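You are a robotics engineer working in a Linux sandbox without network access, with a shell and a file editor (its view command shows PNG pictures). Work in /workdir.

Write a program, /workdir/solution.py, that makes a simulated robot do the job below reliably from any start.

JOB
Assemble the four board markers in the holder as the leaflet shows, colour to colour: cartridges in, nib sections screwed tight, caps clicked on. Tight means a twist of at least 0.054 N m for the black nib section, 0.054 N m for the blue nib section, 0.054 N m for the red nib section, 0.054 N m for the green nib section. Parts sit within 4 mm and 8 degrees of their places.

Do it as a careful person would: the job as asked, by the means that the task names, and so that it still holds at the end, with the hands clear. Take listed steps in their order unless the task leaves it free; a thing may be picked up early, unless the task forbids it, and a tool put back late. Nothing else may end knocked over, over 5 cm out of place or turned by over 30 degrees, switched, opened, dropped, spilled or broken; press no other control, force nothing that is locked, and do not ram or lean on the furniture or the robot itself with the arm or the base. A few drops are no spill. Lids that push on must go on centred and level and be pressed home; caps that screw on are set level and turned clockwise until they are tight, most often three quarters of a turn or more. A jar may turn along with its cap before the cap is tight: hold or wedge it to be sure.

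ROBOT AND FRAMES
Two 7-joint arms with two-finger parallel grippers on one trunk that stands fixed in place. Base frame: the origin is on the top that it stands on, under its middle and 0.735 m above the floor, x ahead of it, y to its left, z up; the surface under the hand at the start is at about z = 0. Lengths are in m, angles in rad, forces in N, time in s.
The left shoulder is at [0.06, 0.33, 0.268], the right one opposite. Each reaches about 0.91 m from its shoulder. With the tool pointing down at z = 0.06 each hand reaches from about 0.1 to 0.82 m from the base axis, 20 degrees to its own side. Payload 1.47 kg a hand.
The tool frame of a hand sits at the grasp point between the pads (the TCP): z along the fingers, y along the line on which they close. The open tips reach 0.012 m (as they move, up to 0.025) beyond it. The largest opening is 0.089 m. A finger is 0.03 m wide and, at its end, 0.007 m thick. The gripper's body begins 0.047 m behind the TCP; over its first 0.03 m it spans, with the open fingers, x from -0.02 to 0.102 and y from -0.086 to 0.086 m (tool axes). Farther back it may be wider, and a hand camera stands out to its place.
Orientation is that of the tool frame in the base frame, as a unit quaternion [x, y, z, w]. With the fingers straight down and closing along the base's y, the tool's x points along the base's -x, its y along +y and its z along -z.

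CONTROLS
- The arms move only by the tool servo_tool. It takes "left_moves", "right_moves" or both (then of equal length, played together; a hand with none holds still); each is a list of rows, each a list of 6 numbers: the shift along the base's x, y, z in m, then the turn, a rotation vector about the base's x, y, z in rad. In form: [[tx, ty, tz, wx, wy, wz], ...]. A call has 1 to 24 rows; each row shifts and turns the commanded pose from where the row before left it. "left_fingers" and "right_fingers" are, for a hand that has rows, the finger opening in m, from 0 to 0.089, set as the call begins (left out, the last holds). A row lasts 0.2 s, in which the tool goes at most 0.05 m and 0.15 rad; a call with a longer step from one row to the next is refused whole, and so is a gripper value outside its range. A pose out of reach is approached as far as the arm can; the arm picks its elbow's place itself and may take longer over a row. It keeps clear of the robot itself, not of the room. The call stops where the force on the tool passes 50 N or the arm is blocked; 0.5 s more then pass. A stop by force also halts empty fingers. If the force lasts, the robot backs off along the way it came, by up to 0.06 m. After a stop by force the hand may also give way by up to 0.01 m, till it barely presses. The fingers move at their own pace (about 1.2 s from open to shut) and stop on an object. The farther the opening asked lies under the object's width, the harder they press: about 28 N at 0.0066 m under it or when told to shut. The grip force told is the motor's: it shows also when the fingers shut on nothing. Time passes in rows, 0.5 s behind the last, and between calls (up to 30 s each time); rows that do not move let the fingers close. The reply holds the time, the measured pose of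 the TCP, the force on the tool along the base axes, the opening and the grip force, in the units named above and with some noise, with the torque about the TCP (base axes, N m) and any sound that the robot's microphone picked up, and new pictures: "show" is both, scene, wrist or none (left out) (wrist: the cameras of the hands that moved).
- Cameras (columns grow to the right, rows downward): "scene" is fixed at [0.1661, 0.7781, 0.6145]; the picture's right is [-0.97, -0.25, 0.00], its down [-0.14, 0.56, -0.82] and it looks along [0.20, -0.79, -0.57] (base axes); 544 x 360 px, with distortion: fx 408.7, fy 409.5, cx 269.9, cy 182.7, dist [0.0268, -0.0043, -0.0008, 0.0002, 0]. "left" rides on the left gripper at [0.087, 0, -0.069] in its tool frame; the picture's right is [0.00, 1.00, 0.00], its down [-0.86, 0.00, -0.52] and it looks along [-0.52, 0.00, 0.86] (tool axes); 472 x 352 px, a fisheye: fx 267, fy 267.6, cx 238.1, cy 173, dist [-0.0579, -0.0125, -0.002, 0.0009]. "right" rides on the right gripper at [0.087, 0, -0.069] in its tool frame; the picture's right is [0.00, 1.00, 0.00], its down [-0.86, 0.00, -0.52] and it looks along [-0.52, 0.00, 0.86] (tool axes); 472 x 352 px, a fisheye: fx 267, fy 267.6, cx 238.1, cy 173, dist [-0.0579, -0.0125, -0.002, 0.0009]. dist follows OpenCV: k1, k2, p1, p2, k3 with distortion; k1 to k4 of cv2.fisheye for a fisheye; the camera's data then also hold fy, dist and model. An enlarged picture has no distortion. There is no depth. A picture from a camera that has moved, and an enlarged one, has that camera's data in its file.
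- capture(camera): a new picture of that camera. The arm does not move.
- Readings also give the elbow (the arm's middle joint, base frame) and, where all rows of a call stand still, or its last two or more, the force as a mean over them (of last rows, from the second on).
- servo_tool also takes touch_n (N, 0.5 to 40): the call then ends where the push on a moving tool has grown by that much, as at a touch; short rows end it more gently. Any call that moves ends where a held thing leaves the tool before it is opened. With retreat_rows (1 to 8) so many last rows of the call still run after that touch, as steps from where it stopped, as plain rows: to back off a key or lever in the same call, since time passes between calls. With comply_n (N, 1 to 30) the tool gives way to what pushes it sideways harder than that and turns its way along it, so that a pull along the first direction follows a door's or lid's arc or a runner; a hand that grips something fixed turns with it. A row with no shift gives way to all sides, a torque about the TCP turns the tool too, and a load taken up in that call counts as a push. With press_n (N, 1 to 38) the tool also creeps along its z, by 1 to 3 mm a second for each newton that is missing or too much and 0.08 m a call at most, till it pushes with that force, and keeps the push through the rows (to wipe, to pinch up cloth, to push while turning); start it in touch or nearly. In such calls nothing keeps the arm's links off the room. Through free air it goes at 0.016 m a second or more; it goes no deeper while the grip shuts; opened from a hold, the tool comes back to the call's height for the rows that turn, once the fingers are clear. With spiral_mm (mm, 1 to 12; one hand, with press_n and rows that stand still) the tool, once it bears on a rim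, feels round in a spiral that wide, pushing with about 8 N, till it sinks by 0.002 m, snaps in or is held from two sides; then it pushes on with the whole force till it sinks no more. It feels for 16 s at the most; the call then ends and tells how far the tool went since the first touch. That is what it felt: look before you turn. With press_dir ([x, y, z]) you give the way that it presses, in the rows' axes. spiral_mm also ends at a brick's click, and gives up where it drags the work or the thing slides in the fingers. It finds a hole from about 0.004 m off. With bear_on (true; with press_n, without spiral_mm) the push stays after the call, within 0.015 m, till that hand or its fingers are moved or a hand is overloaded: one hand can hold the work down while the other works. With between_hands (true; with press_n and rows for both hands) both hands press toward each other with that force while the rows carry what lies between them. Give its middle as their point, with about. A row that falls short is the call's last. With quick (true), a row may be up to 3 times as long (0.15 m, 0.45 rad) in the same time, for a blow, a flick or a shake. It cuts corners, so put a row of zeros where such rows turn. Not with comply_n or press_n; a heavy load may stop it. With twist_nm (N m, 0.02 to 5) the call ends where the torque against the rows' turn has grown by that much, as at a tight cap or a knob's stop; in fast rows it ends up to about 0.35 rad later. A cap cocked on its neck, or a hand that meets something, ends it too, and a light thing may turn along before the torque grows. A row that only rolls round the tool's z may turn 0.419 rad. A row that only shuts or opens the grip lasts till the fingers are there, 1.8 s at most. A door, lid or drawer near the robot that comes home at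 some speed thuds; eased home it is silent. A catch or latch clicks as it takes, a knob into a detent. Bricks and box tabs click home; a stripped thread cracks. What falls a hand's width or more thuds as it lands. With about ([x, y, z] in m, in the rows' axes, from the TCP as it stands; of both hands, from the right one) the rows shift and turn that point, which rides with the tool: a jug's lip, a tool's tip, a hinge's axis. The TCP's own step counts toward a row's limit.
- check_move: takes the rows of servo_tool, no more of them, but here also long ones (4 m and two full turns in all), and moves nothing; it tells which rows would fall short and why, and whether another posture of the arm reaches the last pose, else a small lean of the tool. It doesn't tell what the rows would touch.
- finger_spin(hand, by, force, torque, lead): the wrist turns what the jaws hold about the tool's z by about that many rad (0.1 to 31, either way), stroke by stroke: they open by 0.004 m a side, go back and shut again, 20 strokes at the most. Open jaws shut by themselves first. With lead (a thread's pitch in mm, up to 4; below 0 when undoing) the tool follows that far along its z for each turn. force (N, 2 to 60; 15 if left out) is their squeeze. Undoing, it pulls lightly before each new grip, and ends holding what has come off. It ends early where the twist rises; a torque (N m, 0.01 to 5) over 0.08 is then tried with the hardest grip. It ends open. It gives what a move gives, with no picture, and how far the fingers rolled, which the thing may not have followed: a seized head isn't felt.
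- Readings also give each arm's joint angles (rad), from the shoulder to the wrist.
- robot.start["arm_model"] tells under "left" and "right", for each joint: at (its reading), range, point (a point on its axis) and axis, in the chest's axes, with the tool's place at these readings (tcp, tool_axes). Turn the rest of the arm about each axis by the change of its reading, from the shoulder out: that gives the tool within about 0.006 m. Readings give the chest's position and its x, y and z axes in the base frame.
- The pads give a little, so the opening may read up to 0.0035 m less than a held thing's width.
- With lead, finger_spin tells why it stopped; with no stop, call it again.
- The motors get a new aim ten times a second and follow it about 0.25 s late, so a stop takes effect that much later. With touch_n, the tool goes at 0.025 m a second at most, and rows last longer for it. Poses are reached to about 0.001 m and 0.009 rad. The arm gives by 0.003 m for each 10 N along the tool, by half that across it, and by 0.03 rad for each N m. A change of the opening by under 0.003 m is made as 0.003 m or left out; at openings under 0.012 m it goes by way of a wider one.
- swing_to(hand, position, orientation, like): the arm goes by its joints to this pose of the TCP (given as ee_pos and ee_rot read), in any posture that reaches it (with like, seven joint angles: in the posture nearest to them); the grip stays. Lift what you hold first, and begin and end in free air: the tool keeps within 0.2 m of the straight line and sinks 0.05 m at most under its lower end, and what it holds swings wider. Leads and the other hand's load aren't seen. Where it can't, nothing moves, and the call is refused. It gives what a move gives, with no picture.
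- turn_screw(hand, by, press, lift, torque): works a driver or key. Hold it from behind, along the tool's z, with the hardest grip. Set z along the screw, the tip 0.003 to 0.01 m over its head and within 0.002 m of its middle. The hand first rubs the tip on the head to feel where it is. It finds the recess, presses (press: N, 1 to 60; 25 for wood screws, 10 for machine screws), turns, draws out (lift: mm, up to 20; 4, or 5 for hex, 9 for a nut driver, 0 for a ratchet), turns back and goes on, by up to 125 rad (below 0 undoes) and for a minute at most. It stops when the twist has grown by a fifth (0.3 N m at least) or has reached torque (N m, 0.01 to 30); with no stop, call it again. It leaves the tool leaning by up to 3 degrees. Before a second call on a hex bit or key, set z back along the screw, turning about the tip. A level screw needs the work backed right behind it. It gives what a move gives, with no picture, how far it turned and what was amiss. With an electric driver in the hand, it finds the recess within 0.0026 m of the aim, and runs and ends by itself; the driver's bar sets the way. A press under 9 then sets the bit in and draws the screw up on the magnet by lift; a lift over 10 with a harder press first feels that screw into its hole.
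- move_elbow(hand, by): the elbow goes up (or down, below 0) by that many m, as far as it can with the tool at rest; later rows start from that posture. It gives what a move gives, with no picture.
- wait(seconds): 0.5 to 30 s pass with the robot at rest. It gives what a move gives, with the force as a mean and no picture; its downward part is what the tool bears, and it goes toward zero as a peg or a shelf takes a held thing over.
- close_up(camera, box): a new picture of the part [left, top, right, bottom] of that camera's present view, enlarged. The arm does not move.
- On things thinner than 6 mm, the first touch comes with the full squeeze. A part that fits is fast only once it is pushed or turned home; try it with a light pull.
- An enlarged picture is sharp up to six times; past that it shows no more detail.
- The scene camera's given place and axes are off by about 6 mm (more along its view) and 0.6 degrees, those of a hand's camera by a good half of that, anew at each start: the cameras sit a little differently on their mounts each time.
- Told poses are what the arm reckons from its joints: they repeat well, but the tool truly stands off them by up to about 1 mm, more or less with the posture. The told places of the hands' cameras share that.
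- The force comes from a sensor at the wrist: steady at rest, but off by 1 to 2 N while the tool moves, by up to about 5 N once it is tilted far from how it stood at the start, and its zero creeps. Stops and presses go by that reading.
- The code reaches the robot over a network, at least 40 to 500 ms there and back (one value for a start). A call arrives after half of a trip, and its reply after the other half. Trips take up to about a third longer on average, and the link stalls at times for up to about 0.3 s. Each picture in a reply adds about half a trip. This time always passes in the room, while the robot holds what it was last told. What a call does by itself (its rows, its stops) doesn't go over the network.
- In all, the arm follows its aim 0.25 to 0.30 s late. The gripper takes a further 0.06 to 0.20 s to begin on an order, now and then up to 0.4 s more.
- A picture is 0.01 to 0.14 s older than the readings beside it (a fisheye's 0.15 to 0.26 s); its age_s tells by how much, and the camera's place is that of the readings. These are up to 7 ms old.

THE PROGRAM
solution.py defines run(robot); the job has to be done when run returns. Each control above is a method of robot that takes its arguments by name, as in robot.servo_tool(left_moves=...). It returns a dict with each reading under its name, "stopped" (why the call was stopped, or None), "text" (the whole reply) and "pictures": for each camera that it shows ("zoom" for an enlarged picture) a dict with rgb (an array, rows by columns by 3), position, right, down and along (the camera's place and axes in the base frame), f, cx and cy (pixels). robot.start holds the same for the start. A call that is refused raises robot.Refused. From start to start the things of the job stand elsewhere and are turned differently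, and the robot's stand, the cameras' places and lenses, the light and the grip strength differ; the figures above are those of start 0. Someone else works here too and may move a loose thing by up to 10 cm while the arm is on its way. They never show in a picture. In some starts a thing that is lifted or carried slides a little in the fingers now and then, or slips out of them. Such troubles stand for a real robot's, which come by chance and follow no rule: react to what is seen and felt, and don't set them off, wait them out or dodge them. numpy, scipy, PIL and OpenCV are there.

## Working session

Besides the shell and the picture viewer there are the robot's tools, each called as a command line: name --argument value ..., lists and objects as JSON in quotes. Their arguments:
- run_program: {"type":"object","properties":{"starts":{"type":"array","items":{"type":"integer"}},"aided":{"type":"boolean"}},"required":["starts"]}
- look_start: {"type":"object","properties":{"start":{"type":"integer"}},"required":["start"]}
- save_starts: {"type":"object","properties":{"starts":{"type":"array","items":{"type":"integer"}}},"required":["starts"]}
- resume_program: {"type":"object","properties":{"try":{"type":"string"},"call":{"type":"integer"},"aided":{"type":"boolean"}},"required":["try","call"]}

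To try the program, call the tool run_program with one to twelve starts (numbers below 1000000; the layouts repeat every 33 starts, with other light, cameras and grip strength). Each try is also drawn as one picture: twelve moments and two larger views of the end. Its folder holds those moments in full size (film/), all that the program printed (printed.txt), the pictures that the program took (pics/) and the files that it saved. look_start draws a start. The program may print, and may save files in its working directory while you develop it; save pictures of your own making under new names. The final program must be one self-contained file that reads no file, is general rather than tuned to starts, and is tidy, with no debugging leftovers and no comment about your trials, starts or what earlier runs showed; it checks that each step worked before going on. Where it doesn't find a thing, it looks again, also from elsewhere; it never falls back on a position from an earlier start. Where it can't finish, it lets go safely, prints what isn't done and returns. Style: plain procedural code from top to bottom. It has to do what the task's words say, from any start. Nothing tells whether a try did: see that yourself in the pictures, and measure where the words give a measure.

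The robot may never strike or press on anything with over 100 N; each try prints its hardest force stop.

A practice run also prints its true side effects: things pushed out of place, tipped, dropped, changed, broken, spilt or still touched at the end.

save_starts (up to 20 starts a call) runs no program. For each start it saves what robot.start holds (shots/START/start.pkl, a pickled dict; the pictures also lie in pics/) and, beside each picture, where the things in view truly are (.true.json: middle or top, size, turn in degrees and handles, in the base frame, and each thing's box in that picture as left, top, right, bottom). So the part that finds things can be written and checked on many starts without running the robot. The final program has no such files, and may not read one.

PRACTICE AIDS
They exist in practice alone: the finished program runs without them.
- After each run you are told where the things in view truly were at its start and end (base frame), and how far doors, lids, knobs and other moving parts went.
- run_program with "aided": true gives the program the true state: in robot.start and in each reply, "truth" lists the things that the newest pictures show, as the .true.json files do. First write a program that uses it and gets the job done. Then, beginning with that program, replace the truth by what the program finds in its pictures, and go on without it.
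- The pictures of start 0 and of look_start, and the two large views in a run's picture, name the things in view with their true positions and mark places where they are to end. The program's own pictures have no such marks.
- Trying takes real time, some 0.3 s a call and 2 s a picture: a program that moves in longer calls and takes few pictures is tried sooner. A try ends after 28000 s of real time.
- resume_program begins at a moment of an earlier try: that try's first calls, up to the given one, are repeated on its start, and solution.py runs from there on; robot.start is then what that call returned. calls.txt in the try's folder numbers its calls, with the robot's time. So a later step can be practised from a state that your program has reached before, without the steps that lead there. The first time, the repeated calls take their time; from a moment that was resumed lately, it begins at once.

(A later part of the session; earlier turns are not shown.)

```bash
cd /workdir; cat src/00_head.py src/10_kin.py src/20_shapes.py src/30_motion.py
```

```text
"""Assembles four refillable board markers in their holder.

One arm works at a time while the other is parked. Everything is found with the hand cameras, which are first
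calibrated on their own fingers. Lengths are in m, angles in rad, forces in N, all in the base frame.
"""
import itertools

import cv2
import numpy as np
from scipy import ndimage
from scipy.spatial.transform import Rotation

HANDS = ('left', 'right')
OTHER = {'left': 'right', 'right': 'left'}
COLOURS = ('black', 'blue', 'red', 'green')
KINDS = ('barrel', 'cartridge', 'nib', 'cap')
UP = np.array([0.0, 0.0, 1.0])

# What is known of the robot and the scene; run() fills it.
world = {}
# ---------------------------------------------------------------- geometry and arm kinematics
SHOULDER = {'left': np.array([0.06, 0.33, 0.268]), 'right': np.array([0.06, -0.33, 0.268])}
SIGN = {'left': np.array([-1, 1, -1, 1, -1, 1, -1.0]), 'right': np.ones(7)}
Q_LO = np.array([-3.0, -1.9, -3.0, 0.5, -3.0, -1.3, -2.9])
Q_HI = np.array([3.0, 1.9, 3.0, 3.1, 3.0, 3.0, 2.9])
PARKED = {'left': np.array([-0.9, -0.7, 0, 2.0, 0, 1.84, 0]), 'right': np.array([0, -0.7, 0, 2.0, 0, 1.84, 0])}
UPPER = np.array([0.0525, 0, 0.293])
FORE = np.array([-0.0775, 0, 0.3425])
WRIST = np.array([-0.076, 0, 0.247])
TOOL0 = np.diag([-1.0, -1.0, 1.0])


def unit(v):
    v = np.asarray(v, float)
    return v / np.maximum(np.linalg.norm(v, axis=-1, keepdims=True), 1e-12)


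def heading(azimuth):
    return np.array([np.cos(azimuth), np.sin(azimuth), 0.0])


def frame(z, x):
    """Axes (as columns) with the given z, and x as near as it can be to the given one."""
    z = unit(z)
    y = np.cross(z, x)
    y = unit(y if np.linalg.norm(y) > 1e-6 else np.cross(z, np.roll(x, 1)))
    return np.column_stack([np.cross(y, z), y, z])


def turn_about(axis, a):
    """Rotation matrices by the angles a about the axis 0, 1 or 2."""
    a = np.asarray(a, float)
    i, j = (axis + 1) % 3, (axis + 2) % 3
    m = np.zeros(a.shape + (3, 3))
    m[..., axis, axis] = 1
    m[..., i, i] = m[..., j, j] = np.cos(a)
    m[..., j, i] = np.sin(a)
    m[..., i, j] = -np.sin(a)
    return m


def turn_between(a, b):
    """The shortest rotation that takes the direction a to b."""
    axis = np.cross(a, b)
    return Rotation.from_rotvec(unit(axis) * np.arctan2(np.linalg.norm(axis), np.dot(a, b))).as_matrix()


def angle_between(a, b):
    return np.arccos(np.clip((unit(a) * unit(b)).sum(-1), -1, 1))


def forward(hand, q):
    """Elbow, wrist, tool pose and joint axes for the postures q (n by 7)."""
    q = np.atleast_2d(q) * SIGN[hand]
    links = [turn_about(2, q[:, 0])]
    for i in range(1, 7):
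        links.append(links[-1] @ turn_about(2 - i % 2, q[:, i]))
    elbow = SHOULDER[hand] + links[2] @ UPPER
    wrist = elbow + links[3] @ FORE
    return dict(elbow=elbow, forearm=elbow + links[3] @ (FORE * [1, 0, 0.25]), wrist=wrist,
                p=wrist + links[5] @ WRIST, R=links[6] @ TOOL0,
                axes=np.stack([m[:, :, 2 - i % 2] * SIGN[hand][i] for i, m in enumerate(links)], 1))


def inverse(hand, p, R):
    """Postures within the joints' ranges that reach the pose, for a range of angles of the last joint."""
    q7 = np.linspace(-2.8, 2.8, 81)
    r6 = R @ TOOL0 @ turn_about(2, -q7)
    w = p - r6 @ WRIST - SHOULDER[hand]
    la, lb = np.linalg.norm(UPPER), np.linalg.norm(FORE)
    c = ((w * w).sum(1) - la * la - lb * lb) / (2 * la * lb)
    q4 = np.arccos(np.clip(c, -1, 1)) + np.arctan2(UPPER[0], UPPER[2]) - np.arctan2(FORE[0], FORE[2])
    r4 = turn_about(1, q4)
    v = unit(UPPER + r4 @ FORE)
    side = np.cross([0, 1.0, 0], v)
    n, y6 = unit(w), r6[:, :, 1]
    ny = (n * y6).sum(1)
    e1 = y6 - n * ny[:, None]
    k = -(r4[:, :, 2] * v).sum(1) * ny / ((r4[:, :, 2] * side).sum(1) * np.linalg.norm(e1, axis=1) + 1e-12)
    ok = (np.abs(c) < 1) & (np.abs(k) < 1)
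    q7, r6, q4, r4, v, side, n, e1, k = (a[ok] for a in (q7, r6, q4, r4, v, side, n, unit(e1), k))
    found = []
    for s in (1, -1):
        e = k[:, None] * e1 + s * np.sqrt(1 - k * k)[:, None] * np.cross(n, e1)
        r3 = np.stack([n, e, np.cross(n, e)], 2) @ np.stack([v, side, np.cross(v, side)], 1)
        m = np.swapaxes(r3 @ r4, 1, 2) @ r6
        q5 = np.arctan2(-m[:, 0, 1], m[:, 1, 1])
        q6 = np.arctan2(-m[:, 2, 0], m[:, 2, 2])
        for t in (1, -1):
            q1 = np.arctan2(t * r3[:, 1, 2], t * r3[:, 0, 2])
            q2 = t * np.arccos(np.clip(r3[:, 2, 2], -1, 1))
            q3 = np.arctan2(t * r3[:, 2, 1], -t * r3[:, 2, 0])
            found.append(np.stack([q1, q2, q3, q4, q5, q6, q7], 1))
    q = np.concatenate(found) * SIGN[hand]
    return q[in_range(q)]


def in_range(q):
    return ((q > Q_LO) & (q < Q_HI)).all(-1)


def slide(hand, q, shift):
    """The postures that a straight shift of the tool leads through from each of q, and whether it gets there."""
    start = forward(hand, q)
    count = int(np.linalg.norm(shift) / 0.02) + 1
    way = []
    for i in range(1, count + 1):
        goal = start['p'] + np.asarray(shift) * i / count
        for _ in range(2):
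            f = forward(hand, q)
            pivots = np.stack([np.broadcast_to(SHOULDER[hand], goal.shape)] * 3
                              + [f['elbow'], f['wrist'], f['wrist'], f['p']], 1)
            jacobian = np.concatenate([np.cross(f['axes'], f['p'][:, None] - pivots), f['axes']], 2)
            error = np.c_[goal - f['p'], 0.5 * np.cross(f['R'], start['R'], axis=1).sum(2)]
            normal = np.swapaxes(jacobian, 1, 2) @ jacobian + 1e-3 * np.eye(6)
            q = q + (jacobian @ np.linalg.solve(normal, error[:, :, None]))[:, :, 0]
        way.append(q)
    arrived = np.linalg.norm(forward(hand, q)['p'] - goal, axis=1) < 0.0005
    return np.array(way), arrived & in_range(np.array(way)).all(0)


def strain(hand, q):
    """How awkward the postures are: near a joint's limit, elbow low, or links twisted."""
    margin = np.minimum(q - Q_LO, Q_HI - q)
    return (4 * (np.maximum(0, 0.6 - margin) ** 2).sum(1) + 3 * (0.57 - forward(hand, q)['elbow'][:, 2])
            + 0.25 * np.abs(q[:, 2]) + 0.1 * np.abs(q[:, 4]))
# ---------------------------------------------------------------- shapes and clearance
# A part's pose is the middle of its lower end ('base') and the direction from there to its upper end ('axis').
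# body: cylinders (from, to, radius) along the axis.
# edges, held, seated: its edges as they show when it is loose and, where that differs, held or in the holder. They go
#     by their look: it has its 'colour' inside them, it is 'pale' there, or there is just some 'contrast'. An edge is
#     ('side', from, to, radius there, radius there, number of probes) or (what, place, radius) of its 'foot', its
#     'head', the 'band' where its colour ends or the 'dot' in its head.
# rest, dip: the height of its base and the slope of its axis when it lies.
# spot: the place on the axis where its colour is looked for. grip: the stretch of the axis that the pads hold.
# seat: the height of its base over the holder's foot when it is let go. entry: how far above that it first meets
#     what it goes into or onto. home: how far below that it ends.
SHAPES = {
    'barrel': dict(body=[(0, 0.093, 0.0098)],
                   edges=dict(colour=[('side', 0.026, 0.044, 0.0098, 0.0098, 4), ('band', 0.060, 0.0096)],
                              pale=[('side', 0.062, 0.085, 0.0098, 0.0098, 4), ('head', 0.093, 0.0084),
                                    ('dot', 0.0925, 0.0064)]),
                   held=dict(colour=[('band', 0.060, 0.0096)], pale=[('head', 0.093, 0.0084), ('dot', 0.0925, 0.0064)],
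                             contrast=[('side', 0.002, 0.044, 0.0098, 0.0098, 6)] + [('foot', 0, 0.0098)] * 2),
                   seated=dict(colour=[('side', 0.026, 0.044, 0.0098, 0.0098, 4), ('band', 0.060, 0.0096)],
                               pale=[('dot', 0.0925, 0.0064)],
                               contrast=[('side', 0.062, 0.085, 0.0098, 0.0098, 3), ('head', 0.093, 0.0084)]),
                   rest=0.0098, dip=0, spot=0.036, grip=(0.052, 0.085), seat=0.006, entry=0.026, home=0),
    'cartridge': dict(body=[(0, 0.103, 0.0058)],
                      edges=dict(colour=[('side', 0.025, 0.08, 0.0058, 0.0058, 6), ('band', 0.081, 0.0058)],
                                 pale=[('side', 0.084, 0.103, 0.0058, 0.0058, 2), ('head', 0.103, 0.0058),
                                       ('dot', 0.103, 0.0027)]),
                      held=dict(colour=[('band', 0.081, 0.0058)],
                                contrast=[('side', 0.002, 0.075, 0.0058, 0.0058, 6), ('head', 0.103, 0.0058)]
                                + [('foot', 0, 0.0058)] * 2),
                      seated=dict(pale=[('dot', 0.103, 0.0027)]),
                      rest=0.0058, dip=0, spot=0.062, grip=(0.069, 0.103), seat=0.035, entry=0.064, home=0.025),
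    'nib': dict(body=[(0, 0.0182, 0.0098), (0.0182, 0.031, 0.0083), (0.031, 0.046, 0.005)],
                edges=dict(colour=[('side', 0, 0.0182, 0.0098, 0.0098, 4), ('side', 0.02, 0.027, 0.0083, 0.0083, 2),
                                   ('side', 0.027, 0.038, 0.0083, 0.0042, 3), ('side', 0.039, 0.044, 0.0025, 0.002, 1),
                                   ('foot', 0, 0.0098), ('head', 0.046, 0.001)]),
                rest=0.0122, dip=0.14, spot=0.014, grip=(0.001, 0.018), seat=0.097, entry=0.016, home=0.006),
    'cap': dict(body=[(0, 0.038, 0.0108)],
                edges=dict(colour=[('side', 0, 0.036, 0.0108, 0.0101, 8), ('foot', 0, 0.0108), ('head', 0.0375, 0.0096)]),
                rest=0.0108, dip=0.02, spot=0.019, grip=(0.002, 0.036), seat=0.111, entry=0.026, home=0.002),
}
HOLDER_HALF = np.array([0.105, 0.032, 0.016])
HOLE_PLACES = (-0.075, -0.025, 0.025, 0.075)
TAG_PLACE = -0.022
BOARD_HALF = np.array([0.17, 0.26, 0.004])
BOARD_TOP = 0.008
RACK_PLACE = 0.12
RACK_SLOTS = np.array([-0.2, -0.15, -0.1, -0.05, 0.05, 0.1, 0.15, 0.2])
RACK_HALF = np.array([0.018, 0.097, 0.008])
LEAFLET_LEAN = 0.53
FULLY_OPEN = 0.089
FAR = 0.03
TALLEST = 0.16
NIB_SHOULDER = 0.0182
THREAD_PITCH = 0.002
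CAMERA_PLACE = np.array([0.0866, 0, -0.0696])
CAMERA_AXES = np.array([[0, -0.856, -0.517], [1, 0, 0], [0, -0.517, 0.856]])
# The edges of a finger that its camera sees against the table, counted from the tip of its inner face.
FINGER_EDGES = np.array([[[15, 2, -1.4], [15, 7.3, -1.4]], [[15, 7.3, -1.4], [15, 7.3, -17.4]],
                         [[15, 7.8, -19], [15, 10.3, -19]], [[15, 10.8, -20.4], [15, 10.8, -31.4]],
                         [[-12, 0, -1.6], [12, 0, -1.6]], [[-14.3, 0, -31.4], [-14.3, 0, -4.4]]]) / 1000


def length_of(kind):
    return SHAPES[kind]['body'][-1][1]


def radius_of(kind):
    return SHAPES[kind]['body'][0][2]


def middle_of(part):
    return part['base'] + part['axis'] * length_of(part['kind']) / 2


def fingertip(opening):
    """How far the finger tips reach beyond the TCP."""
    return np.interp(opening, [0.02, 0.03, 0.04, 0.06, 0.089], [0.0255, 0.0251, 0.0243, 0.0212, 0.012])


def gripper_balls(opening):
    """The gripper and the last link as rows of (x, y, z, radius) in the tool frame."""
    tip, inner = fingertip(opening), opening / 2
    knuckle = min(inner + 0.032, 0.068)
    side = [(x, inner + y, tip, 0) for x in np.linspace(-0.015, 0.015, 7) for y in (0, 0.0065)]
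    side += [(x, inner + 0.0033, tip - 0.005, 0.0035) for x in np.linspace(-0.012, 0.012, 5)]
    side += [(x, inner + 0.007, tip - z, 0.0075) for x in (-0.009, 0, 0.009) for z in (0.015, 0.025, 0.035)]
    side += [(0, inner + 0.014, tip - 0.05, 0.017), (0, knuckle, tip - 0.067, 0.02), (0, knuckle - 0.012, -0.065, 0.023),
             (0, 0.028, -0.066, 0.026), (0, 0.022, -0.095, 0.035)]
    middle = [(0, 0, -0.066, 0.026), (0, 0, -0.13, 0.054), (0, 0, -0.18, 0.056), (0, 0, -0.24, 0.06),
              (-0.038, 0, -0.086, 0.027), (-0.038, 0, -0.103, 0.027),
              (0.087, 0, -0.077, 0.03), (0.06, 0, -0.1, 0.022)]
    side = np.array(side)
    return np.vstack([side, side * [1, -1, 1, 1], middle])


def part_balls(part):
    """A part as rows of (x, y, z, radius), in the frame that its pose is given in."""
    return np.array([[*(part['base'] + part['axis'] * s), r] for a, b, r in SHAPES[part['kind']]['body']
                     for s in np.linspace(a + min(r, b - a) / 2, b - min(r, b - a) / 2, int((b - a) / 0.01) + 1)])


def in_base_frame(load, p, R):
    """A held part's pose for a pose of the tool."""
    return dict(load, base=p + R @ load['base'], axis=R @ load['axis'])


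def box(middle, axes, half):
    return np.array(middle, float), axes, np.array(half, float), 0.0, False


def rod(a, b, radius, round_ends):
    a, b = np.array(a, float), np.array(b, float)
    core = 0.0 if round_ends else radius
    half = np.array([core, core, np.linalg.norm(b - a) / 2])
    return (a + b) / 2, frame(b - a, [1, 0, 0]), half, radius - core, not round_ends


def part_solids(part):
    return [rod(part['base'] + part['axis'] * a, part['base'] + part['axis'] * b, r, False)
            for a, b, r in SHAPES[part['kind']]['body']]


def holder_solid():
    holder = world['holder']
    return box(holder['top'] - UP * HOLDER_HALF[2], holder['axes'], HOLDER_HALF)


def room_solids():
    """Table, window and wall and, placed by the racks, the board, the leaflets behind it and the work beside it."""
    solids = [box(middle, np.eye(3), [2, 2, 2]) for middle in ([0, 0, -2], [2.68, 0, 0], [0, -2.47, 0])]
    if 'board' not in world:
        return solids + [box([0.85, 0, 0], np.eye(3), [0.4, 2, 0.27])]
    middle, axes = world['board']
    lean = turn_about(1, LEAFLET_LEAN)
    for place, turn, half in (([0, 0, 0.004], np.eye(3), BOARD_HALF),
                              ([RACK_PLACE, 0.125, 0.016], np.eye(3), RACK_HALF),
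                              ([RACK_PLACE, -0.125, 0.016], np.eye(3), RACK_HALF),
                              ([0.14, -0.62, 0] + lean @ [0.1, 0, 0.11], lean, [0.1, 0.29, 0.2]),
                              ([0.05, -0.6, 0], np.eye(3), [0.24, 0.305, 0.08])):
        solids.append(box(middle + axes @ place, axes @ turn, half))
    foot, axes = world['leaflet']
    return solids + [box(foot + axes @ lean @ [0.098, 0, 0.11], axes @ lean, [0.1, 0.213, 0.2])]


def robot_solids(hand, other_posture=None):
    """The robot's stand and the arm that is not this hand's, which is parked unless told otherwise."""
    other = OTHER[hand]
    f = forward(other, PARKED[other] if other_posture is None else other_posture)
    f = {name: value[0] for name, value in f.items()}
    z = f['R'][:, 2]
    solids = [rod(SHOULDER[h] * [1, 1, 0] + UP * low, SHOULDER[h] * [1, 1, 0] + UP * high, radius, False)
              for h in HANDS for low, high, radius in ((0, 0.17, 0.064), (0.17, 0.33, 0.07))]
    return solids + [rod([0, 0, 0], [0, 0, 0.09], 0.05, False), box([-0.015, 0, 0.105], np.eye(3), [0.08, 0.05, 0.02]),
                     rod([-0.02, 0, 0.12], [-0.16, 0, 0.62], 0.04, True), rod([-0.14, 0, 0.65], [-0.12, 0, 0.8], 0.09, True),
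                     rod(SHOULDER[other], f['elbow'], 0.1, True), rod(f['elbow'], f['wrist'], 0.11, True),
                     rod(f['p'] - 0.04 * z, f['p'] - 0.22 * z, 0.12, True)]


def thing_solids(without=None):
    """The holder and the parts, as far as their places are known."""
    solids = [holder_solid()] if 'holder' in world else []
    return solids + [solid for name, part in world['parts'].items() if name != without for solid in part_solids(part)]


def air_solids(hand):
    """What a travelling arm keeps clear of: it stays above all loose things, wherever they may be by now."""
    return room_solids() + robot_solids(hand) + [box([0.5, 0, 0], np.eye(3), [0.6, 2, TALLEST])]


def gap_to(solids, centres, radii):
    """The least distance, up to FAR, from each set of balls (the last but one axis of centres) to the solids."""
    flat = centres.reshape(-1, 3)
    r = np.broadcast_to(radii, centres.shape[:-1]).ravel()
    gap = np.full(len(flat), FAR)
    low, high = flat.T - r - FAR, flat.T + r + FAR
    lowest, highest = low.min(1), high.max(1)
    for middle, axes, half, rounding, is_cylinder in solids:
        extent = np.abs(axes) @ half + rounding
        if (lowest > middle + extent).any() or (highest < middle - extent).any():
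            continue
        near = np.flatnonzero(((low < (middle + extent)[:, None]) & (high > (middle - extent)[:, None])).all(0))
        if len(near):
            d = (flat[near] - middle) @ axes
            if is_cylinder:
                d[:, 0], d[:, 1] = np.hypot(d[:, 0], d[:, 1]), 0
            d = np.abs(d) - half
            distance = np.linalg.norm(np.maximum(d, 0), axis=1) + np.minimum(d.max(1), 0)
            gap[near] = np.minimum(gap[near], distance - rounding - r[near])
    return gap.reshape(centres.shape[:-1]).min(-1)


def placed(balls, p, R):
    """The centres of balls that ride with the tool, for one or many of its poses."""
    return balls[:, :3] @ np.swapaxes(R, -1, -2) + p[..., None, :]


def arm_gap(hand, q, balls, solids):
    """The clearance of the arm and of what rides with its tool, from the solids and from the arm itself."""
    f = forward(hand, q)
    tool = placed(balls, f['p'], f['R'])
    along = np.linspace(0, 1, 5)[:, None]
    arm = np.concatenate([f['elbow'][:, None], f['forearm'][:, None] * (1 - along) + f['wrist'][:, None] * along], 1)
    gap = np.minimum(gap_to(solids, tool, balls[:, 3]), gap_to(solids, arm, [0.085, 0.08, 0.065, 0.065, 0.07, 0.08]))
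    upper = SHOULDER[hand] * (1 - along) + f['elbow'][:, None] * along
    big = balls[:, 3] > 0.015
    front = big & (balls[:, 2] > -0.12)
    for own, radius, which in ((upper, 0.07, big), (arm[:, 1:5], 0.055, front)):
        apart = np.linalg.norm(tool[:, which, None] - own[:, None], axis=3) - balls[which, 3, None] - radius
        gap = np.minimum(gap, apart.min((1, 2)))
    return gap
# ---------------------------------------------------------------- moving
def command(name, **arguments):
    world['reading'] = getattr(world['robot'], name)(**arguments)
    world['heard'] += ''.join(line for line in world['reading']['text'].splitlines() if 'heard' in line)
    return world['reading']


def reading(hand, name):
    return np.array(world['reading'][hand + '_' + name], float)


def tool_pose(hand):
    return reading(hand, 'ee_pos'), Rotation.from_quat(reading(hand, 'ee_rot')).as_matrix()


def servo(hand, shift=(0, 0, 0), turn=(0, 0, 0), step=0.02, turn_step=0.1, rows=1, opening=None, **options):
    """Moves the tool straight in even rows, and tells why it was stopped, if it was."""
    count = int(max(rows, np.ceil(np.linalg.norm(shift) / step), np.ceil(np.linalg.norm(turn) / turn_step)))
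    row = (np.r_[shift, turn] / count).tolist()
    if opening is not None:
        options[hand + '_fingers'] = float(opening)
    for done in range(0, count, 24):
        stopped = command('servo_tool', **{hand + '_moves': [row] * min(24, count - done)}, **options)['stopped']
        if stopped:
            return stopped
    return None


def servo_to(hand, p, R, **options):
    here, axes = tool_pose(hand)
    return servo(hand, p - here, Rotation.from_matrix(R @ axes.T).as_rotvec(), **options)


def settle_at(hand, p, R):
    """Brings the tool to a pose nearby, and tells whether it got there."""
    for _ in range(3):
        servo_to(hand, p, R)
        if np.linalg.norm(tool_pose(hand)[0] - p) < 0.0007:
            break
    here, axes = tool_pose(hand)
    return np.linalg.norm(here - p) < 0.003 and np.abs(axes - R).max() < 0.04


def set_fingers(hand, opening):
    servo(hand, opening=opening)


def tool_balls(hand):
    """The gripper as it is now, with what it holds."""
    balls, load = gripper_balls(reading(hand, 'grip_width')), world['held'][hand]
    return np.vstack([balls, part_balls(load)]) if load else balls


def upward(R):
    """The steepest way up between the pads, per unit of height."""
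    along_pads = UP - R[..., 1] * R[..., 2:, 1]
    return along_pads / along_pads[..., 2:]


def way_up(balls, p, R):
    """The shift that takes the balls above all loose things."""
    return upward(R) * max(TALLEST + 0.015 - (placed(balls, p, R)[:, 2] - balls[:, 3]).min(), 0.001)


def rise_clear(hand):
    """Lifts the tool straight up, above all loose things."""
    return not servo(hand, way_up(tool_balls(hand), *tool_pose(hand)))


def way_is_free(hand, corners, balls, solids, margin):
    """Whether the straight joint moves between the corners keep the margin, or what their two ends have of it."""
    at_ends = arm_gap(hand, corners[[0, -1]], balls, solids) - 0.003
    for step in (0.25, 0.03):
        q = np.vstack([np.linspace(a, b, int(np.abs(b - a).max() / step) + 2) for a, b in zip(corners, corners[1:])])
        away = np.linalg.norm(q[:, None] - corners[[0, -1]], axis=2)
        needed = np.minimum(margin, (at_ends + 0.03 * away).min(1))
        if not (in_range(corners[1:]).all() and (arm_gap(hand, q, balls, solids) >= needed).all()):
            return False
    return True


def free_ways(hand, start, goal, balls, solids):
    """Yields free ways as lists of corner postures, the shorter ones first."""
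    if way_is_free(hand, np.array([start, goal]), balls, solids, 0.015):
        yield [start, goal]
    for spread in (0.15, 0.3, 0.5, 0.8, 1.1):
        share = np.sort(world['chance'].uniform(0, 1, (120, 2, 1)), 1)
        aside = world['chance'].normal(0, spread, (120, 1, 7)) + world['chance'].normal(0, spread / 3, (120, 2, 7))
        ways = np.concatenate([np.tile(start, (120, 1, 1)), start + share * (goal - start) + aside,
                               np.tile(goal, (120, 1, 1))], 1)
        tools = forward(hand, ways.reshape(-1, 7))['p'].reshape(120, 4, 3)
        length = (np.linalg.norm(np.diff(ways, axis=1), axis=2) + 4 * np.linalg.norm(np.diff(tools, axis=1), axis=2)).sum(1)
        for way in ways[np.argsort(length)]:
            if way_is_free(hand, way, balls, solids, 0.015):
                yield list(way)


def swing_along(hand, way):
    """Follows a way in swings that are short enough to keep to it, and that tip a load only a little each."""
    for a, b in zip(way, way[1:]):
        up = forward(hand, np.linspace(a, b, 9))['R'][:, 2]
        tipping = angle_between(up[:-1], up[1:]).max() * 8 if world['held'][hand] else 0
        for q in np.linspace(a, b, int(max(np.abs(b - a).max() / 1.2, tipping / 0.5)) + 2)[1:]:
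            f = forward(hand, q)
            stopped = command('swing_to', hand=hand, position=f['p'][0].tolist(), like=q.tolist(),
                              orientation=Rotation.from_matrix(f['R'][0]).as_quat().tolist())['stopped']
            if stopped:
                return False
    return True


def travel(hand, goal, solids=()):
    """Takes the arm through free air to a posture, and tells whether it got there."""
    balls, solids = tool_balls(hand), air_solids(hand) + list(solids)
    for attempt in range(4):
        ways = free_ways(hand, reading(hand, 'joint angles'), goal, balls, solids)
        way = next(itertools.islice(ways, attempt, None), None)
        if way is None:
            return False
        try:
            return swing_along(hand, way)
        except world['robot'].Refused:
            continue
    return False


def park(hand):
    """Takes an arm out of the way, minding the other one where it really is."""
    if np.abs(reading(hand, 'joint angles') - PARKED[hand]).max() < 0.25:
        return True
    return travel(hand, PARKED[hand], robot_solids(hand, reading(OTHER[hand], 'joint angles')))


def go_to(hand, posture):
    """Takes an arm to a posture, once the other one is parked."""
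    return park(OTHER[hand]) and travel(hand, posture)
```

```bash
cd /workdir; cat src/40_look.py src/45_fit.py src/50_find.py
```

```text
# ---------------------------------------------------------------- taking pictures
def read_lens(hand):
    """The hand camera's data, with its place in the tool frame."""
    picture = world['robot'].start['pictures'][hand]
    return dict(eye=CAMERA_PLACE, axes=CAMERA_AXES, dist=picture['dist'], size=np.array(picture['rgb'].shape[1::-1]),
                f=np.array([picture['f'], picture['fy']]), centre=np.array([picture['cx'], picture['cy']]))


def close_up(hand, point, radius, masked=True):
    """An enlarged picture of the ball round a point, taken at rest, as a view: the picture with its camera's place."""
    lens = world['lens'][hand]
    command('wait', seconds=0.6)
    p, R = tool_pose(hand)
    ray = ((point - p) @ R - lens['eye']) @ lens['axes']
    off = angle_between(ray, [0, 0, 1])
    pixel = lens['centre'] + lens['f'] * unit(ray[:2]) * off * (1 + lens['dist'] @ off ** np.array([2, 4, 6, 8]))
    half = np.clip(lens['f'][0] * np.arctan2(radius, np.linalg.norm(ray)), 38, 150)
    pixel = np.clip(pixel, half, lens['size'] - half)
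    reply = world['robot'].close_up(camera=hand, box=np.r_[pixel - half, pixel + half].round().astype(int).tolist())
    picture = reply['pictures']['zoom']
    return add_layers(dict(rgb=picture['rgb'], f=picture['f'], centre=np.array([picture['cx'], picture['cy']]),
                           eye=p + R @ lens['eye'], axes=R @ lens['axes'], hand=hand, p=p, R=R, masked=masked,
                           opening=reading(hand, 'grip_width')))


def viewpoints(hand, point, distance, count, below_middle=-0.25):
    """Postures from which the camera sees the point, from directions as unlike as can be.

    The point lies by the given angle below the picture's middle; unless told otherwise, clear of the fingers.
    """
    lens = world['lens'][hand]
    sight = frame(CAMERA_AXES @ [0, np.sin(below_middle), np.cos(below_middle)], [1, 0, 0])
    solids, balls = air_solids(hand), tool_balls(hand)
    stand, things = robot_solids(hand), room_solids() + thing_solids()
    near = reading(hand, 'joint angles')
    options = []
    for slant, azimuth in itertools.product((0.25, 0.5), np.arange(12) * np.pi / 6):
        back = np.cos(slant) * UP + np.sin(slant) * heading(azimuth)
        line = point + np.linspace(0.03, distance, 40)[:, None] * back
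        if gap_to(stand, line, 0.0) < 0.01:
            continue
        rolls = [frame(-back, heading(roll)) @ sight.T for roll in np.arange(6) * np.pi / 3]
        q = np.vstack([inverse(hand, point + distance * back - R @ lens['eye'], R) for R in rolls])
        cost = strain(hand, q) + 0.15 * np.linalg.norm(q - near, axis=1)
        best = np.argsort(cost)[:60:4]
        best = best[(arm_gap(hand, q[best], balls, solids) > 0.015) & (cost[best] < 2.5)] if len(best) else best
        if len(best):
            options.append((back, q[best[0]], cost[best[0]] + 10 * (gap_to(things, line, 0.0) < 0.012)))
    if len(options) < count:
        return []
    backs, costs = np.array([o[0] for o in options]), np.array([o[2] for o in options])
    sets = np.array(list(itertools.combinations(range(len(options)), count)))
    apart = angle_between(backs[:, None], backs)[sets[:, :, None], sets[:, None]] + 9 * np.eye(count)
    return [options[i][1] for i in sets[np.argmax(apart.min((1, 2)) - 0.1 * costs[sets].mean(1))]]


def look_round(point, distance=0.47, radius=0.18):
    """Views of the table round a point from three sides."""
    for hand in HANDS:
        postures = viewpoints(hand, point, distance, 3)
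        if postures:
            views = []
            while postures:
                here = reading(hand, 'joint angles')
                postures.sort(key=lambda q: -np.abs(q - here).max())
                if go_to(hand, postures.pop()):
                    views.append(close_up(hand, point, radius))
            return views
    return []
# ---------------------------------------------------------------- matching shapes to pictures
def add_layers(view):
    """Adds how light, how pale and how much like each colour every pixel is, blank where the gripper hides it."""
    rgb = cv2.GaussianBlur(view['rgb'].astype(np.float32), (0, 0), 0.7) + 8
    r, g, b = np.moveaxis(rgb, 2, 0)
    view.update(light=np.log(rgb.max(2)), pale=np.log(rgb.min(2)), r=np.log(r), g=np.log(g), b=np.log(b))
    view['red'] = np.clip((1 - np.maximum(g, b) / r - 0.25) / 0.25, 0, 1)
    view['green'] = np.clip((1 - np.maximum(r, b) / g - 0.2) / 0.2, 0, 1)
    view['blue'] = np.clip((1 - np.maximum(r, g) / b - 0.22) / 0.25, 0, 1)
    hidden = np.zeros(r.shape, np.uint8)
    if view['masked']:
        for corners in finger_blocks(view['opening']):
            outline = cv2.convexHull(pixels_of(view, corners @ view['R'].T + view['p']).round().astype(np.int32))
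            cv2.fillConvexPoly(hidden, outline, 1)
    usual = np.percentile(view['light'], 75)
    view['black'] = np.clip(usual - view['light'] - 0.1, 0, 1.5) * (1 - view['red'] - view['green'] - view['blue'])
    for layer in COLOURS + ('light', 'pale', 'r', 'g', 'b'):
        view[layer] = np.where(hidden, np.nan, view[layer]).astype(np.float32)
    return view


def finger_blocks(opening):
    """The corners, in the tool frame, of blocks that cover the fingers and their links."""
    tip, inner = fingertip(opening), opening / 2
    blocks = [([-0.016, 0.016], [inner - 0.0005, inner + 0.008], [tip - 0.04, tip + 0.0005]),
              ([-0.012, 0.012], [inner, inner + 0.014], [tip - 0.04, tip - 0.009]),
              ([-0.02, 0.02], [inner, inner + 0.04], [-0.055, tip - 0.038])]
    return [np.array(list(itertools.product(*block))) * [1, side, 1] for block in blocks for side in (1, -1)]


def pixels_of(view, points):
    ahead = (points - view['eye']) @ view['axes']
    return view['centre'] + view['f'] * ahead[..., :2] / np.maximum(ahead[..., 2:], 1e-3)


def sample(view, layer, points):
    """A layer's values at the points (an array n by ... by 3); not a number where the view does not show them."""
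    where = pixels_of(view, points).astype(np.float32).reshape(len(points), -1, 2)
    return cv2.remap(view[layer], where, None, cv2.INTER_LINEAR, borderValue=np.nan).reshape(points.shape[:-1])


def showing(views, point):
    """Those of the views that have the point in their picture, clear of its border."""
    around = point + 0.015 * np.vstack([np.eye(3), -np.eye(3)])
    return [view for view in views if np.isfinite(sample(view, 'pale', around[None])).all()]


def rise(view, layer, points, ways, widths):
    """How much a layer rises across edges (n by m points, and the ways across them), from -1 to 1 for each width."""
    if layer == 'contrast':
        return np.minimum(np.linalg.norm([rise(view, c, points, ways, np.array(widths) * 0.4) for c in 'rgb'], axis=0), 1)
    across = ways[:, :, None] * np.array(widths)[:, None]
    difference = sample(view, layer, points[:, :, None] + across) - sample(view, layer, points[:, :, None] - across)
    return np.tanh(2 * difference).reshape(len(points), -1)


def agreement(responses):
    """One score for each pose, from the responses of its edges in the views; hidden edges count but little."""
    responses = np.concatenate(responses, 1)
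    return 1.2 * np.nansum(responses, 1) / (np.isfinite(responses).sum(1) + 0.2 * responses.shape[1])


def widths_for(view, point):
    """Edges are probed the more widely, the farther off they are."""
    return np.array([0.002, 0.005, 0.011]) * (np.linalg.norm(point - view['eye']) + 0.03)


def climb(score, spread, rounds=14, count=100):
    """The offsets, of about the given spread, that get the best score (the cross-entropy method)."""
    mean, shape = np.zeros(len(spread)), np.eye(len(spread))
    for _ in range(rounds):
        tries = world['chance'].multivariate_normal(mean, shape, count, method='eigh')
        tries[0] = mean
        best = tries[np.argsort(-score(tries * spread))[:count // 7]]
        shape = 0.3 * shape + 0.7 * (best - mean).T @ (best - mean) / len(best)
        mean = best.mean(0)
    return mean * spread


def camera_offset(views):
    """How far a hand's camera sits from its told place, by where it sees the fingers, and how well they match."""
    tip, inner = fingertip(views[0]['opening']), views[0]['opening'] / 2
    share = np.linspace(0.1, 0.9, 6)[:, None, None]
    points = (FINGER_EDGES[:, 0] * (1 - share) + FINGER_EDGES[:, 1] * share) + [0, inner, tip]
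    outward = unit(np.cross(FINGER_EDGES[:, 1] - FINGER_EDGES[:, 0], points - CAMERA_PLACE))
    points, outward = (np.vstack([a, a * [1, -1, 1]]).reshape(-1, 3) for a in (points, outward))

    def score(offsets, widths):
        return agreement([rise(view, 'light', (points - offsets[:, None]) @ view['R'].T + view['p'],
                               outward[None] @ view['R'].T, widths) for view in views])

    rough = climb(lambda offsets: score(offsets, (0.0005, 0.0012, 0.0025)), np.full(3, 0.005), 10, 500)
    offset = rough + climb(lambda offsets: score(rough + offsets, (0.0002, 0.0005)), np.full(3, 0.001))
    return offset, score(offset[None], (0.0004,))[0]


def holder_edges():
    """Points on the rims of the holes, the tags and the top itself, with the ways across them toward the white."""
    edges = []
    for x in HOLE_PLACES:
        edges += [([x, 0, 0] + 0.0102 * heading(a), heading(a)) for a in np.arange(8) * np.pi / 4]
        for side in (1, -1):
            edges += [([x + side * 0.012, TAG_PLACE + y, 0], [side, 0, 0]) for y in (-0.003, 0.003)]
            edges += [([x + along, TAG_PLACE + side * 0.006, 0], [0, side, 0]) for along in (-0.007, 0.007)]
            edges += [([x * 1.2, side * HOLDER_HALF[1], 0], [0, -side, 0]),
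                      ([side * HOLDER_HALF[0], x / 3, 0], [-side, 0, 0])]
    return np.moveaxis(np.array(edges), 1, 0)


def holder_match(views, tops, axes, coarse=False):
    points, ways = (edges @ np.swapaxes(axes, 1, 2) for edges in holder_edges())
    return agreement([rise(view, 'pale', points + tops[:, None], ways,
                           (0.004,) if coarse else widths_for(view, tops[0])) for view in views])


def fit_holder(holder, views, spread):
    """The holder's best pose near a guess; the spread is that of its place in x, y and z and of its turn."""
    def poses(offsets):
        return holder['top'] + offsets[:, :3], turn_about(2, offsets[:, 3]) @ holder['axes']

    tops, axes = poses(climb(lambda offsets: holder_match(views, *poses(offsets)), np.array(spread))[None])
    return dict(holder, top=tops[0], axes=axes[0], match=holder_match(views, tops, axes)[0])


def camera_turn(holder, views):
    """How a hand's camera is turned about the fingers from its told axes, by the holder in views from many sides."""
    points, ways = (edges @ holder['axes'].T for edges in holder_edges())

    def score(offsets):
        moved = holder['top'] + offsets[:, None, :3] + points + offsets[:, None, 3:4] * np.cross(UP, points)
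        responses = []
        for view in views:
            turned = moved - np.cross((offsets[:, 4:] @ view['R'].T)[:, None], moved - view['p'])
            responses.append(rise(view, 'pale', turned, ways[None], widths_for(view, holder['top']) * 0.7))
        return agreement(responses) - 0.002 * ((offsets[:, 4:] / 0.006) ** 2).sum(1)

    return Rotation.from_rotvec(climb(score, np.array([0.001] * 3 + [0.006] * 4), 22, 140)[4:]).as_matrix()


def part_edges(edges, eye, bases, axes):
    """For n poses of a part: points on the given edges as they are seen from the eye, and the ways across them."""
    sight = bases + axes * edges[0][1] - eye
    along = (sight * axes).sum(1, keepdims=True)
    distance = np.linalg.norm(sight - along * axes, axis=1, keepdims=True) + 1e-9
    away = (sight - along * axes) / distance
    side = np.cross(axes, away)
    cos = along / np.hypot(along, distance)
    onward = np.sqrt(1 - cos ** 2) * axes - cos * away
    probes = []
    for what, s, *sizes in edges:
        if what == 'side':
            end, r, end_r, count = sizes
            slope = (end_r - r) / (end - s)
            behind = np.clip((slope * along - r) / distance, -1, 1)
            for share, sign in itertools.product((np.arange(count) + 0.5) / count, (1, -1)):
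                radial = behind * away + sign * np.sqrt(1 - behind ** 2) * side
                probes.append((s + share * (end - s), radial * (r + share * (end_r - r)), unit(slope * axes - radial)))
        elif what == 'dot':
            for a in np.arange(8) * np.pi / 4:
                radial = np.sin(a) * side + np.cos(a) * away
                probes.append((s, radial * sizes[0], radial * 0.5))
        else:
            sign = -1 if what == 'foot' else 1
            behind = -1 if what == 'band' else np.where(cos * sign > 0, -1, 1)
            for a in np.linspace(-1.1, 1.1, 6 if sizes[0] > 0.003 else 2):
                inward = -axes if what == 'band' else -unit(np.abs(cos) * np.sin(a) * side + sign * np.cos(a) * onward)
                probes.append((s, sizes[0] * (np.sin(a) * side + np.cos(a) * behind * away), inward))
    return np.stack([bases + axes * s + radial for s, radial, _ in probes], 1), np.stack([way for *_, way in probes], 1)


def part_match(part, views, bases, axes, coarse=False):
    shape = SHAPES[part['kind']]
    looks = shape.get('held' if 'width' in part else 'seated' if 'sunk' in part else 'edges', shape['edges'])
    return agreement([rise(view, part['colour'] if look == 'colour' else look, *part_edges(edges, view['eye'], bases, axes),
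                           (0.003,) if coarse else widths_for(view, bases[0]))
                      for view in views for look, edges in looks.items()])


def fit_part(part, views, axes, spread, pivot=None):
    """A part's best pose near a guess; the spread is that of its shifts along and its turns about the given axes.

    It turns about its middle, or about the place on its axis that the pivot gives.
    """
    spread, pivot = np.array(spread) + 1e-9, length_of(part['kind']) / 2 if pivot is None else pivot

    def poses(offsets):
        turned = Rotation.from_rotvec(offsets[:, 3:] @ axes.T).apply(part['axis'])
        return part['base'] + offsets[:, :3] @ axes.T + (part['axis'] - turned) * pivot, turned

    def score(offsets):
        return part_match(part, views, *poses(offsets)) - 0.004 * ((offsets / spread) ** 2).sum(1)

    bases, turned = poses(climb(score, spread)[None])
    return dict(part, base=bases[0], axis=turned[0], match=part_match(part, views, bases, turned)[0])


def right_way_round(cap, views):
    """Above zero if the views show the cap's lower end to be the wider one and hollow, below zero if its upper end."""
    votes = []
    for view in views:
        sight = unit(middle_of(cap) - view['eye'])
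        facing = sight @ cap['axis']
        near = -unit(sight - facing * cap['axis'])
        side = np.cross(near, cap['axis'])
        places, radii = np.array([0.002, 0.004, 0.006, 0.032, 0.034, 0.036]), np.linspace(0.008, 0.013, 26)
        across = cap['base'] + places[:, None, None, None] * cap['axis'] + np.outer([1, -1], radii)[:, :, None] * side
        falls = np.maximum(-np.diff(sample(view, cap['colour'], across), axis=2), 0) ** 2
        widths = ((falls * radii[1:]).sum(2) / (falls.sum(2) + 1e-9)).sum(1)
        taper = np.median(widths[:3]) - np.median(widths[3:])
        votes.append(np.clip(taper / 0.0012, -1, 1) if abs(taper) < 0.003 else 0)
        a = np.linspace(-1.1, 1.1, 9)[:, None]
        end = cap['base'] + cap['axis'] * (0 if facing > 0 else length_of('cap')) + near * 0.0035
        light = sample(view, 'light', np.array([end + a * 0.003 * side,
                                                middle_of(cap) + 0.0104 * (np.cos(a) * near + np.sin(a) * side)]))
        votes.append(4 * facing * np.clip(np.percentile(light[1], 25) - np.median(light[0]) - 0.5, -0.5, 0.5))
    return np.nansum(votes)
# ---------------------------------------------------------------- finding things
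GOOD_MATCH = 0.45
FAIR_MATCH = 0.3


def spots(views, colour, height, count):
    """The places at a height where the views agree on a small patch of the colour, the clearest first."""
    x, y = np.meshgrid(np.arange(-0.08, 0.64, 0.003), np.arange(-0.3, 0.82, 0.003))
    grid = np.stack([x, y, np.full(x.shape, height)], 2)
    values = np.array([sample(view, colour, grid) for view in views])
    seen = np.isfinite(values).sum(0)
    shared = np.where(seen > 1, np.nansum(values, 0) - np.nan_to_num(values).max(0) / 2, 0) / np.maximum(seen - 0.5, 1)
    patch = ndimage.gaussian_filter(shared, 1.5) - ndimage.gaussian_filter(shared, 7)
    peaks = (patch == ndimage.maximum_filter(patch, 7)) & (patch > 0.1)
    places = grid[peaks][np.argsort(-patch[peaks])]
    return [place for place in places if len(showing(views, place)) > 1][:count]


def find_holder(views):
    """The holder's pose and the colours of its holes, found by its red tag or at its last place, or None."""
    guesses = [(1, world['holder'])] if 'holder' in world else []
    axes = np.repeat(turn_about(2, np.arange(180) * np.pi / 90), 4, 0)
    for tag in spots(views, 'red', 0.037, 8):
        tops = tag - (axes @ np.tile([[[x], [TAG_PLACE], [0]] for x in HOLE_PLACES], (180, 1, 1)))[:, :, 0]
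        scores = holder_match(showing(views, tag), tops, axes, coarse=True)
        guesses += [(scores[i], dict(top=tops[i], axes=axes[i])) for i in np.argsort(-scores)[:2]]
    found = []
    for _, holder in sorted(guesses, key=lambda guess: -guess[0])[:4]:
        near = showing(views, holder['top']) or views
        holder = fit_holder(holder, near, (0.003, 0.003, 0.004, 0.03))
        tags = holder['top'] + np.array([[x, TAG_PLACE, 0] for x in HOLE_PLACES]) @ holder['axes'].T
        looks = np.nansum([[sample(view, colour, tags[None])[0] for colour in COLOURS] for view in views], 0)
        order = max(itertools.permutations(range(4)), key=lambda slots: looks[range(4), slots].sum())
        if holder['match'] > GOOD_MATCH and looks[range(4), order].min() > 0.5:
            found.append(dict(holder, holes={colour: HOLE_PLACES[slot] for colour, slot in zip(COLOURS, order)}))
    return max(found, key=lambda holder: holder['match'], default=None)


def resting_axes(kind):
    """Groups of the directions that a part's axis may have at rest, each with the height of its spot."""
    spot, dip = SHAPES[kind]['spot'], SHAPES[kind]['dip']
    lying = np.array([heading(a) * np.cos(dip) - UP * np.sin(dip) for a in np.arange(24) * np.pi / 12])
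    groups = [(lying, SHAPES[kind]['rest'] - spot * np.sin(dip)), (UP[None], spot + 0.003)]
    return groups + [(-UP[None], spot)] if kind == 'cap' else groups


def turned_round(part):
    """A lying part's pose with its ends swapped."""
    axis = part['axis'] * [-1, -1, 1 if part['kind'] == 'nib' else -1]
    return dict(part, axis=axis, base=part['base'] + (part['axis'] - axis) * 0.019)


def refit(part, views, shift=0.002):
    """A resting part's pose from views from several sides."""
    axes = frame(UP, part['axis'])
    lying = abs(part['axis'][2]) < 0.7
    guesses = [part, turned_round(part)] if lying and part['kind'] == 'nib' else [part]
    spread = (shift, shift, shift, 0.02, 0.06, 0.15) if lying else (shift, shift, 0.002, 0.01, 0.01, 0)
    part = max((fit_part(guess, views, axes, spread) for guess in guesses), key=lambda fit: fit['match'])
    if part['kind'] == 'cap' and right_way_round(part, views) < 0:
        part = turned_round(part)
    return fit_part(part, views, axes, np.array(spread) / 2)


def find_parts(views, names, solids):
    """The poses of those of the named parts that the views show outside the solids."""
    x, y = np.meshgrid(*[np.linspace(-0.008, 0.008, 5)] * 2)
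    shifts = np.stack([x.ravel(), y.ravel(), 0 * x.ravel()], 1)
    candidates = []
    for kind, colour in names:
        part, guesses = dict(kind=kind, colour=colour), []
        for directions, height in resting_axes(kind):
            axes = np.repeat(directions, len(shifts), 0)
            places = [place for place in spots(views, colour, height + 0.005, 60)
                      if gap_to(solids, place[None], 0.0) > 0][:16 if colour == 'black' else 6]
            for place in places:
                bases = place + np.tile(shifts, (len(directions), 1)) - axes * SHAPES[kind]['spot']
                scores = part_match(part, showing(views, place), bases, axes, coarse=True)
                guesses.append((scores.max(), place, dict(part, base=bases[scores.argmax()], axis=axes[scores.argmax()])))
        guesses.sort(key=lambda guess: -guess[0])
        candidates += [refit(guess, showing(views, place), 0.003) for score, place, guess in guesses[:4] if score > 0.2]
    found = {}
    for part in sorted(candidates, key=lambda part: -part['match']):
        name = part['kind'], part['colour']
        taken = [solid for other in found.values() for solid in part_solids(other)]
        spot = part['base'] + part['axis'] * SHAPES[part['kind']]['spot']
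        if name not in found and part['match'] > FAIR_MATCH and gap_to(taken + solids, spot[None], 0.002) > 0:
            found[name] = part
    return found


def locate_board(parts):
    """The board's middle and axes, from the row in which barrels and cartridges stand in their racks, or None."""
    rods = np.array([part['base'] * [1, 1, 0] for part in parts.values() if part['axis'][2] > 0.9])
    board, most = None, 5
    for (left, right), slot in itertools.product(itertools.permutations(rods, 2), RACK_SLOTS):
        if left[1] - right[1] > 0.24:
            axes = frame(UP, np.cross(left - right, UP))
            apart = rods[:, None] - left - np.outer(RACK_SLOTS - slot, axes[:, 1])
            misses = np.linalg.norm(apart, axis=2)
            count = np.maximum(0, 1 - (misses / 0.006) ** 2).sum()
            if count > most:
                board, most = (left + apart[misses < 0.006].mean(0) - axes @ [RACK_PLACE, slot, 0], axes), count
    return board


def at_rest(part):
    """A loose part's pose with the height and slope that the board or the table gives it, where that is plain."""
    kind, (middle, axes) = part['kind'], world['board']
    lying, dip = abs(part['axis'][2]) < 0.7, SHAPES[kind]['dip']
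    ends = part['base'] + np.outer([0, 0.8 * length_of(kind)], part['axis'])
    outside = (np.abs((ends - middle) @ axes) - BOARD_HALF)[:, :2].max(1)
    if outside.max() > -0.002 and outside.min() < 0.011:
        return part
    axis = unit(part['axis'] * [1, 1, 0]) * np.cos(dip) - UP * np.sin(dip) if lying else UP * np.sign(part['axis'][2])
    base = middle_of(part) - axis * length_of(kind) / 2
    height = BOARD_TOP * (outside.max() < 0) + (SHAPES[kind]['rest'] if lying else length_of(kind) * (axis[2] < 0))
    plain = abs(base[2] - height) < 0.003 and angle_between(axis, part['axis']) < 0.08
    return dict(part, axis=axis, base=np.r_[base[:2], height]) if plain else part


def locate_leaflet(views):
    """The foot and axes of the leaflet, by the grey panel on it; if that isn't seen, a pose that keeps well off it."""
    middle, axes = world['board']
    foot, lean = middle + axes[:, 0] * 0.171, turn_about(1, LEAFLET_LEAN)
    edges = [([0, y, u], [0, 0, way]) for y in np.linspace(-0.19, -0.06, 12) for u, way in ((0.049, -1), (0.091, 1))]
    edges += [([0, y, u], [0, way, 0]) for u in np.linspace(0.052, 0.088, 8) for y, way in ((-0.195, -1), (-0.057, 1))]
    points, ways = np.moveaxis(np.array(edges), 1, 0) @ (axes @ lean).T
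    near = showing(views, foot + points.mean(0)) or views

    def score(offsets, widths=(0.001, 0.003)):
        moved = foot + offsets[:, None, :2] @ axes.T[:2] + points + offsets[:, None, 2:] * np.cross(UP, points)
        return agreement([rise(view, 'pale', moved, ways[None], widths) for view in near])

    grid = np.array(list(itertools.product(np.arange(-0.05, 0.07, 0.005), np.arange(-0.07, 0.07, 0.005), [0])))
    rough = grid[np.argmax(score(grid, (0.004,)))]
    offset = rough + climb(lambda offsets: score(rough + offsets), np.array([0.003, 0.003, 0.02]))
    if score(offset[None])[0] < 0.3:
        return foot - axes[:, 0] * 0.03, axes
    return foot + axes[:, :2] @ offset[:2], turn_about(2, offset[2]) @ axes
```

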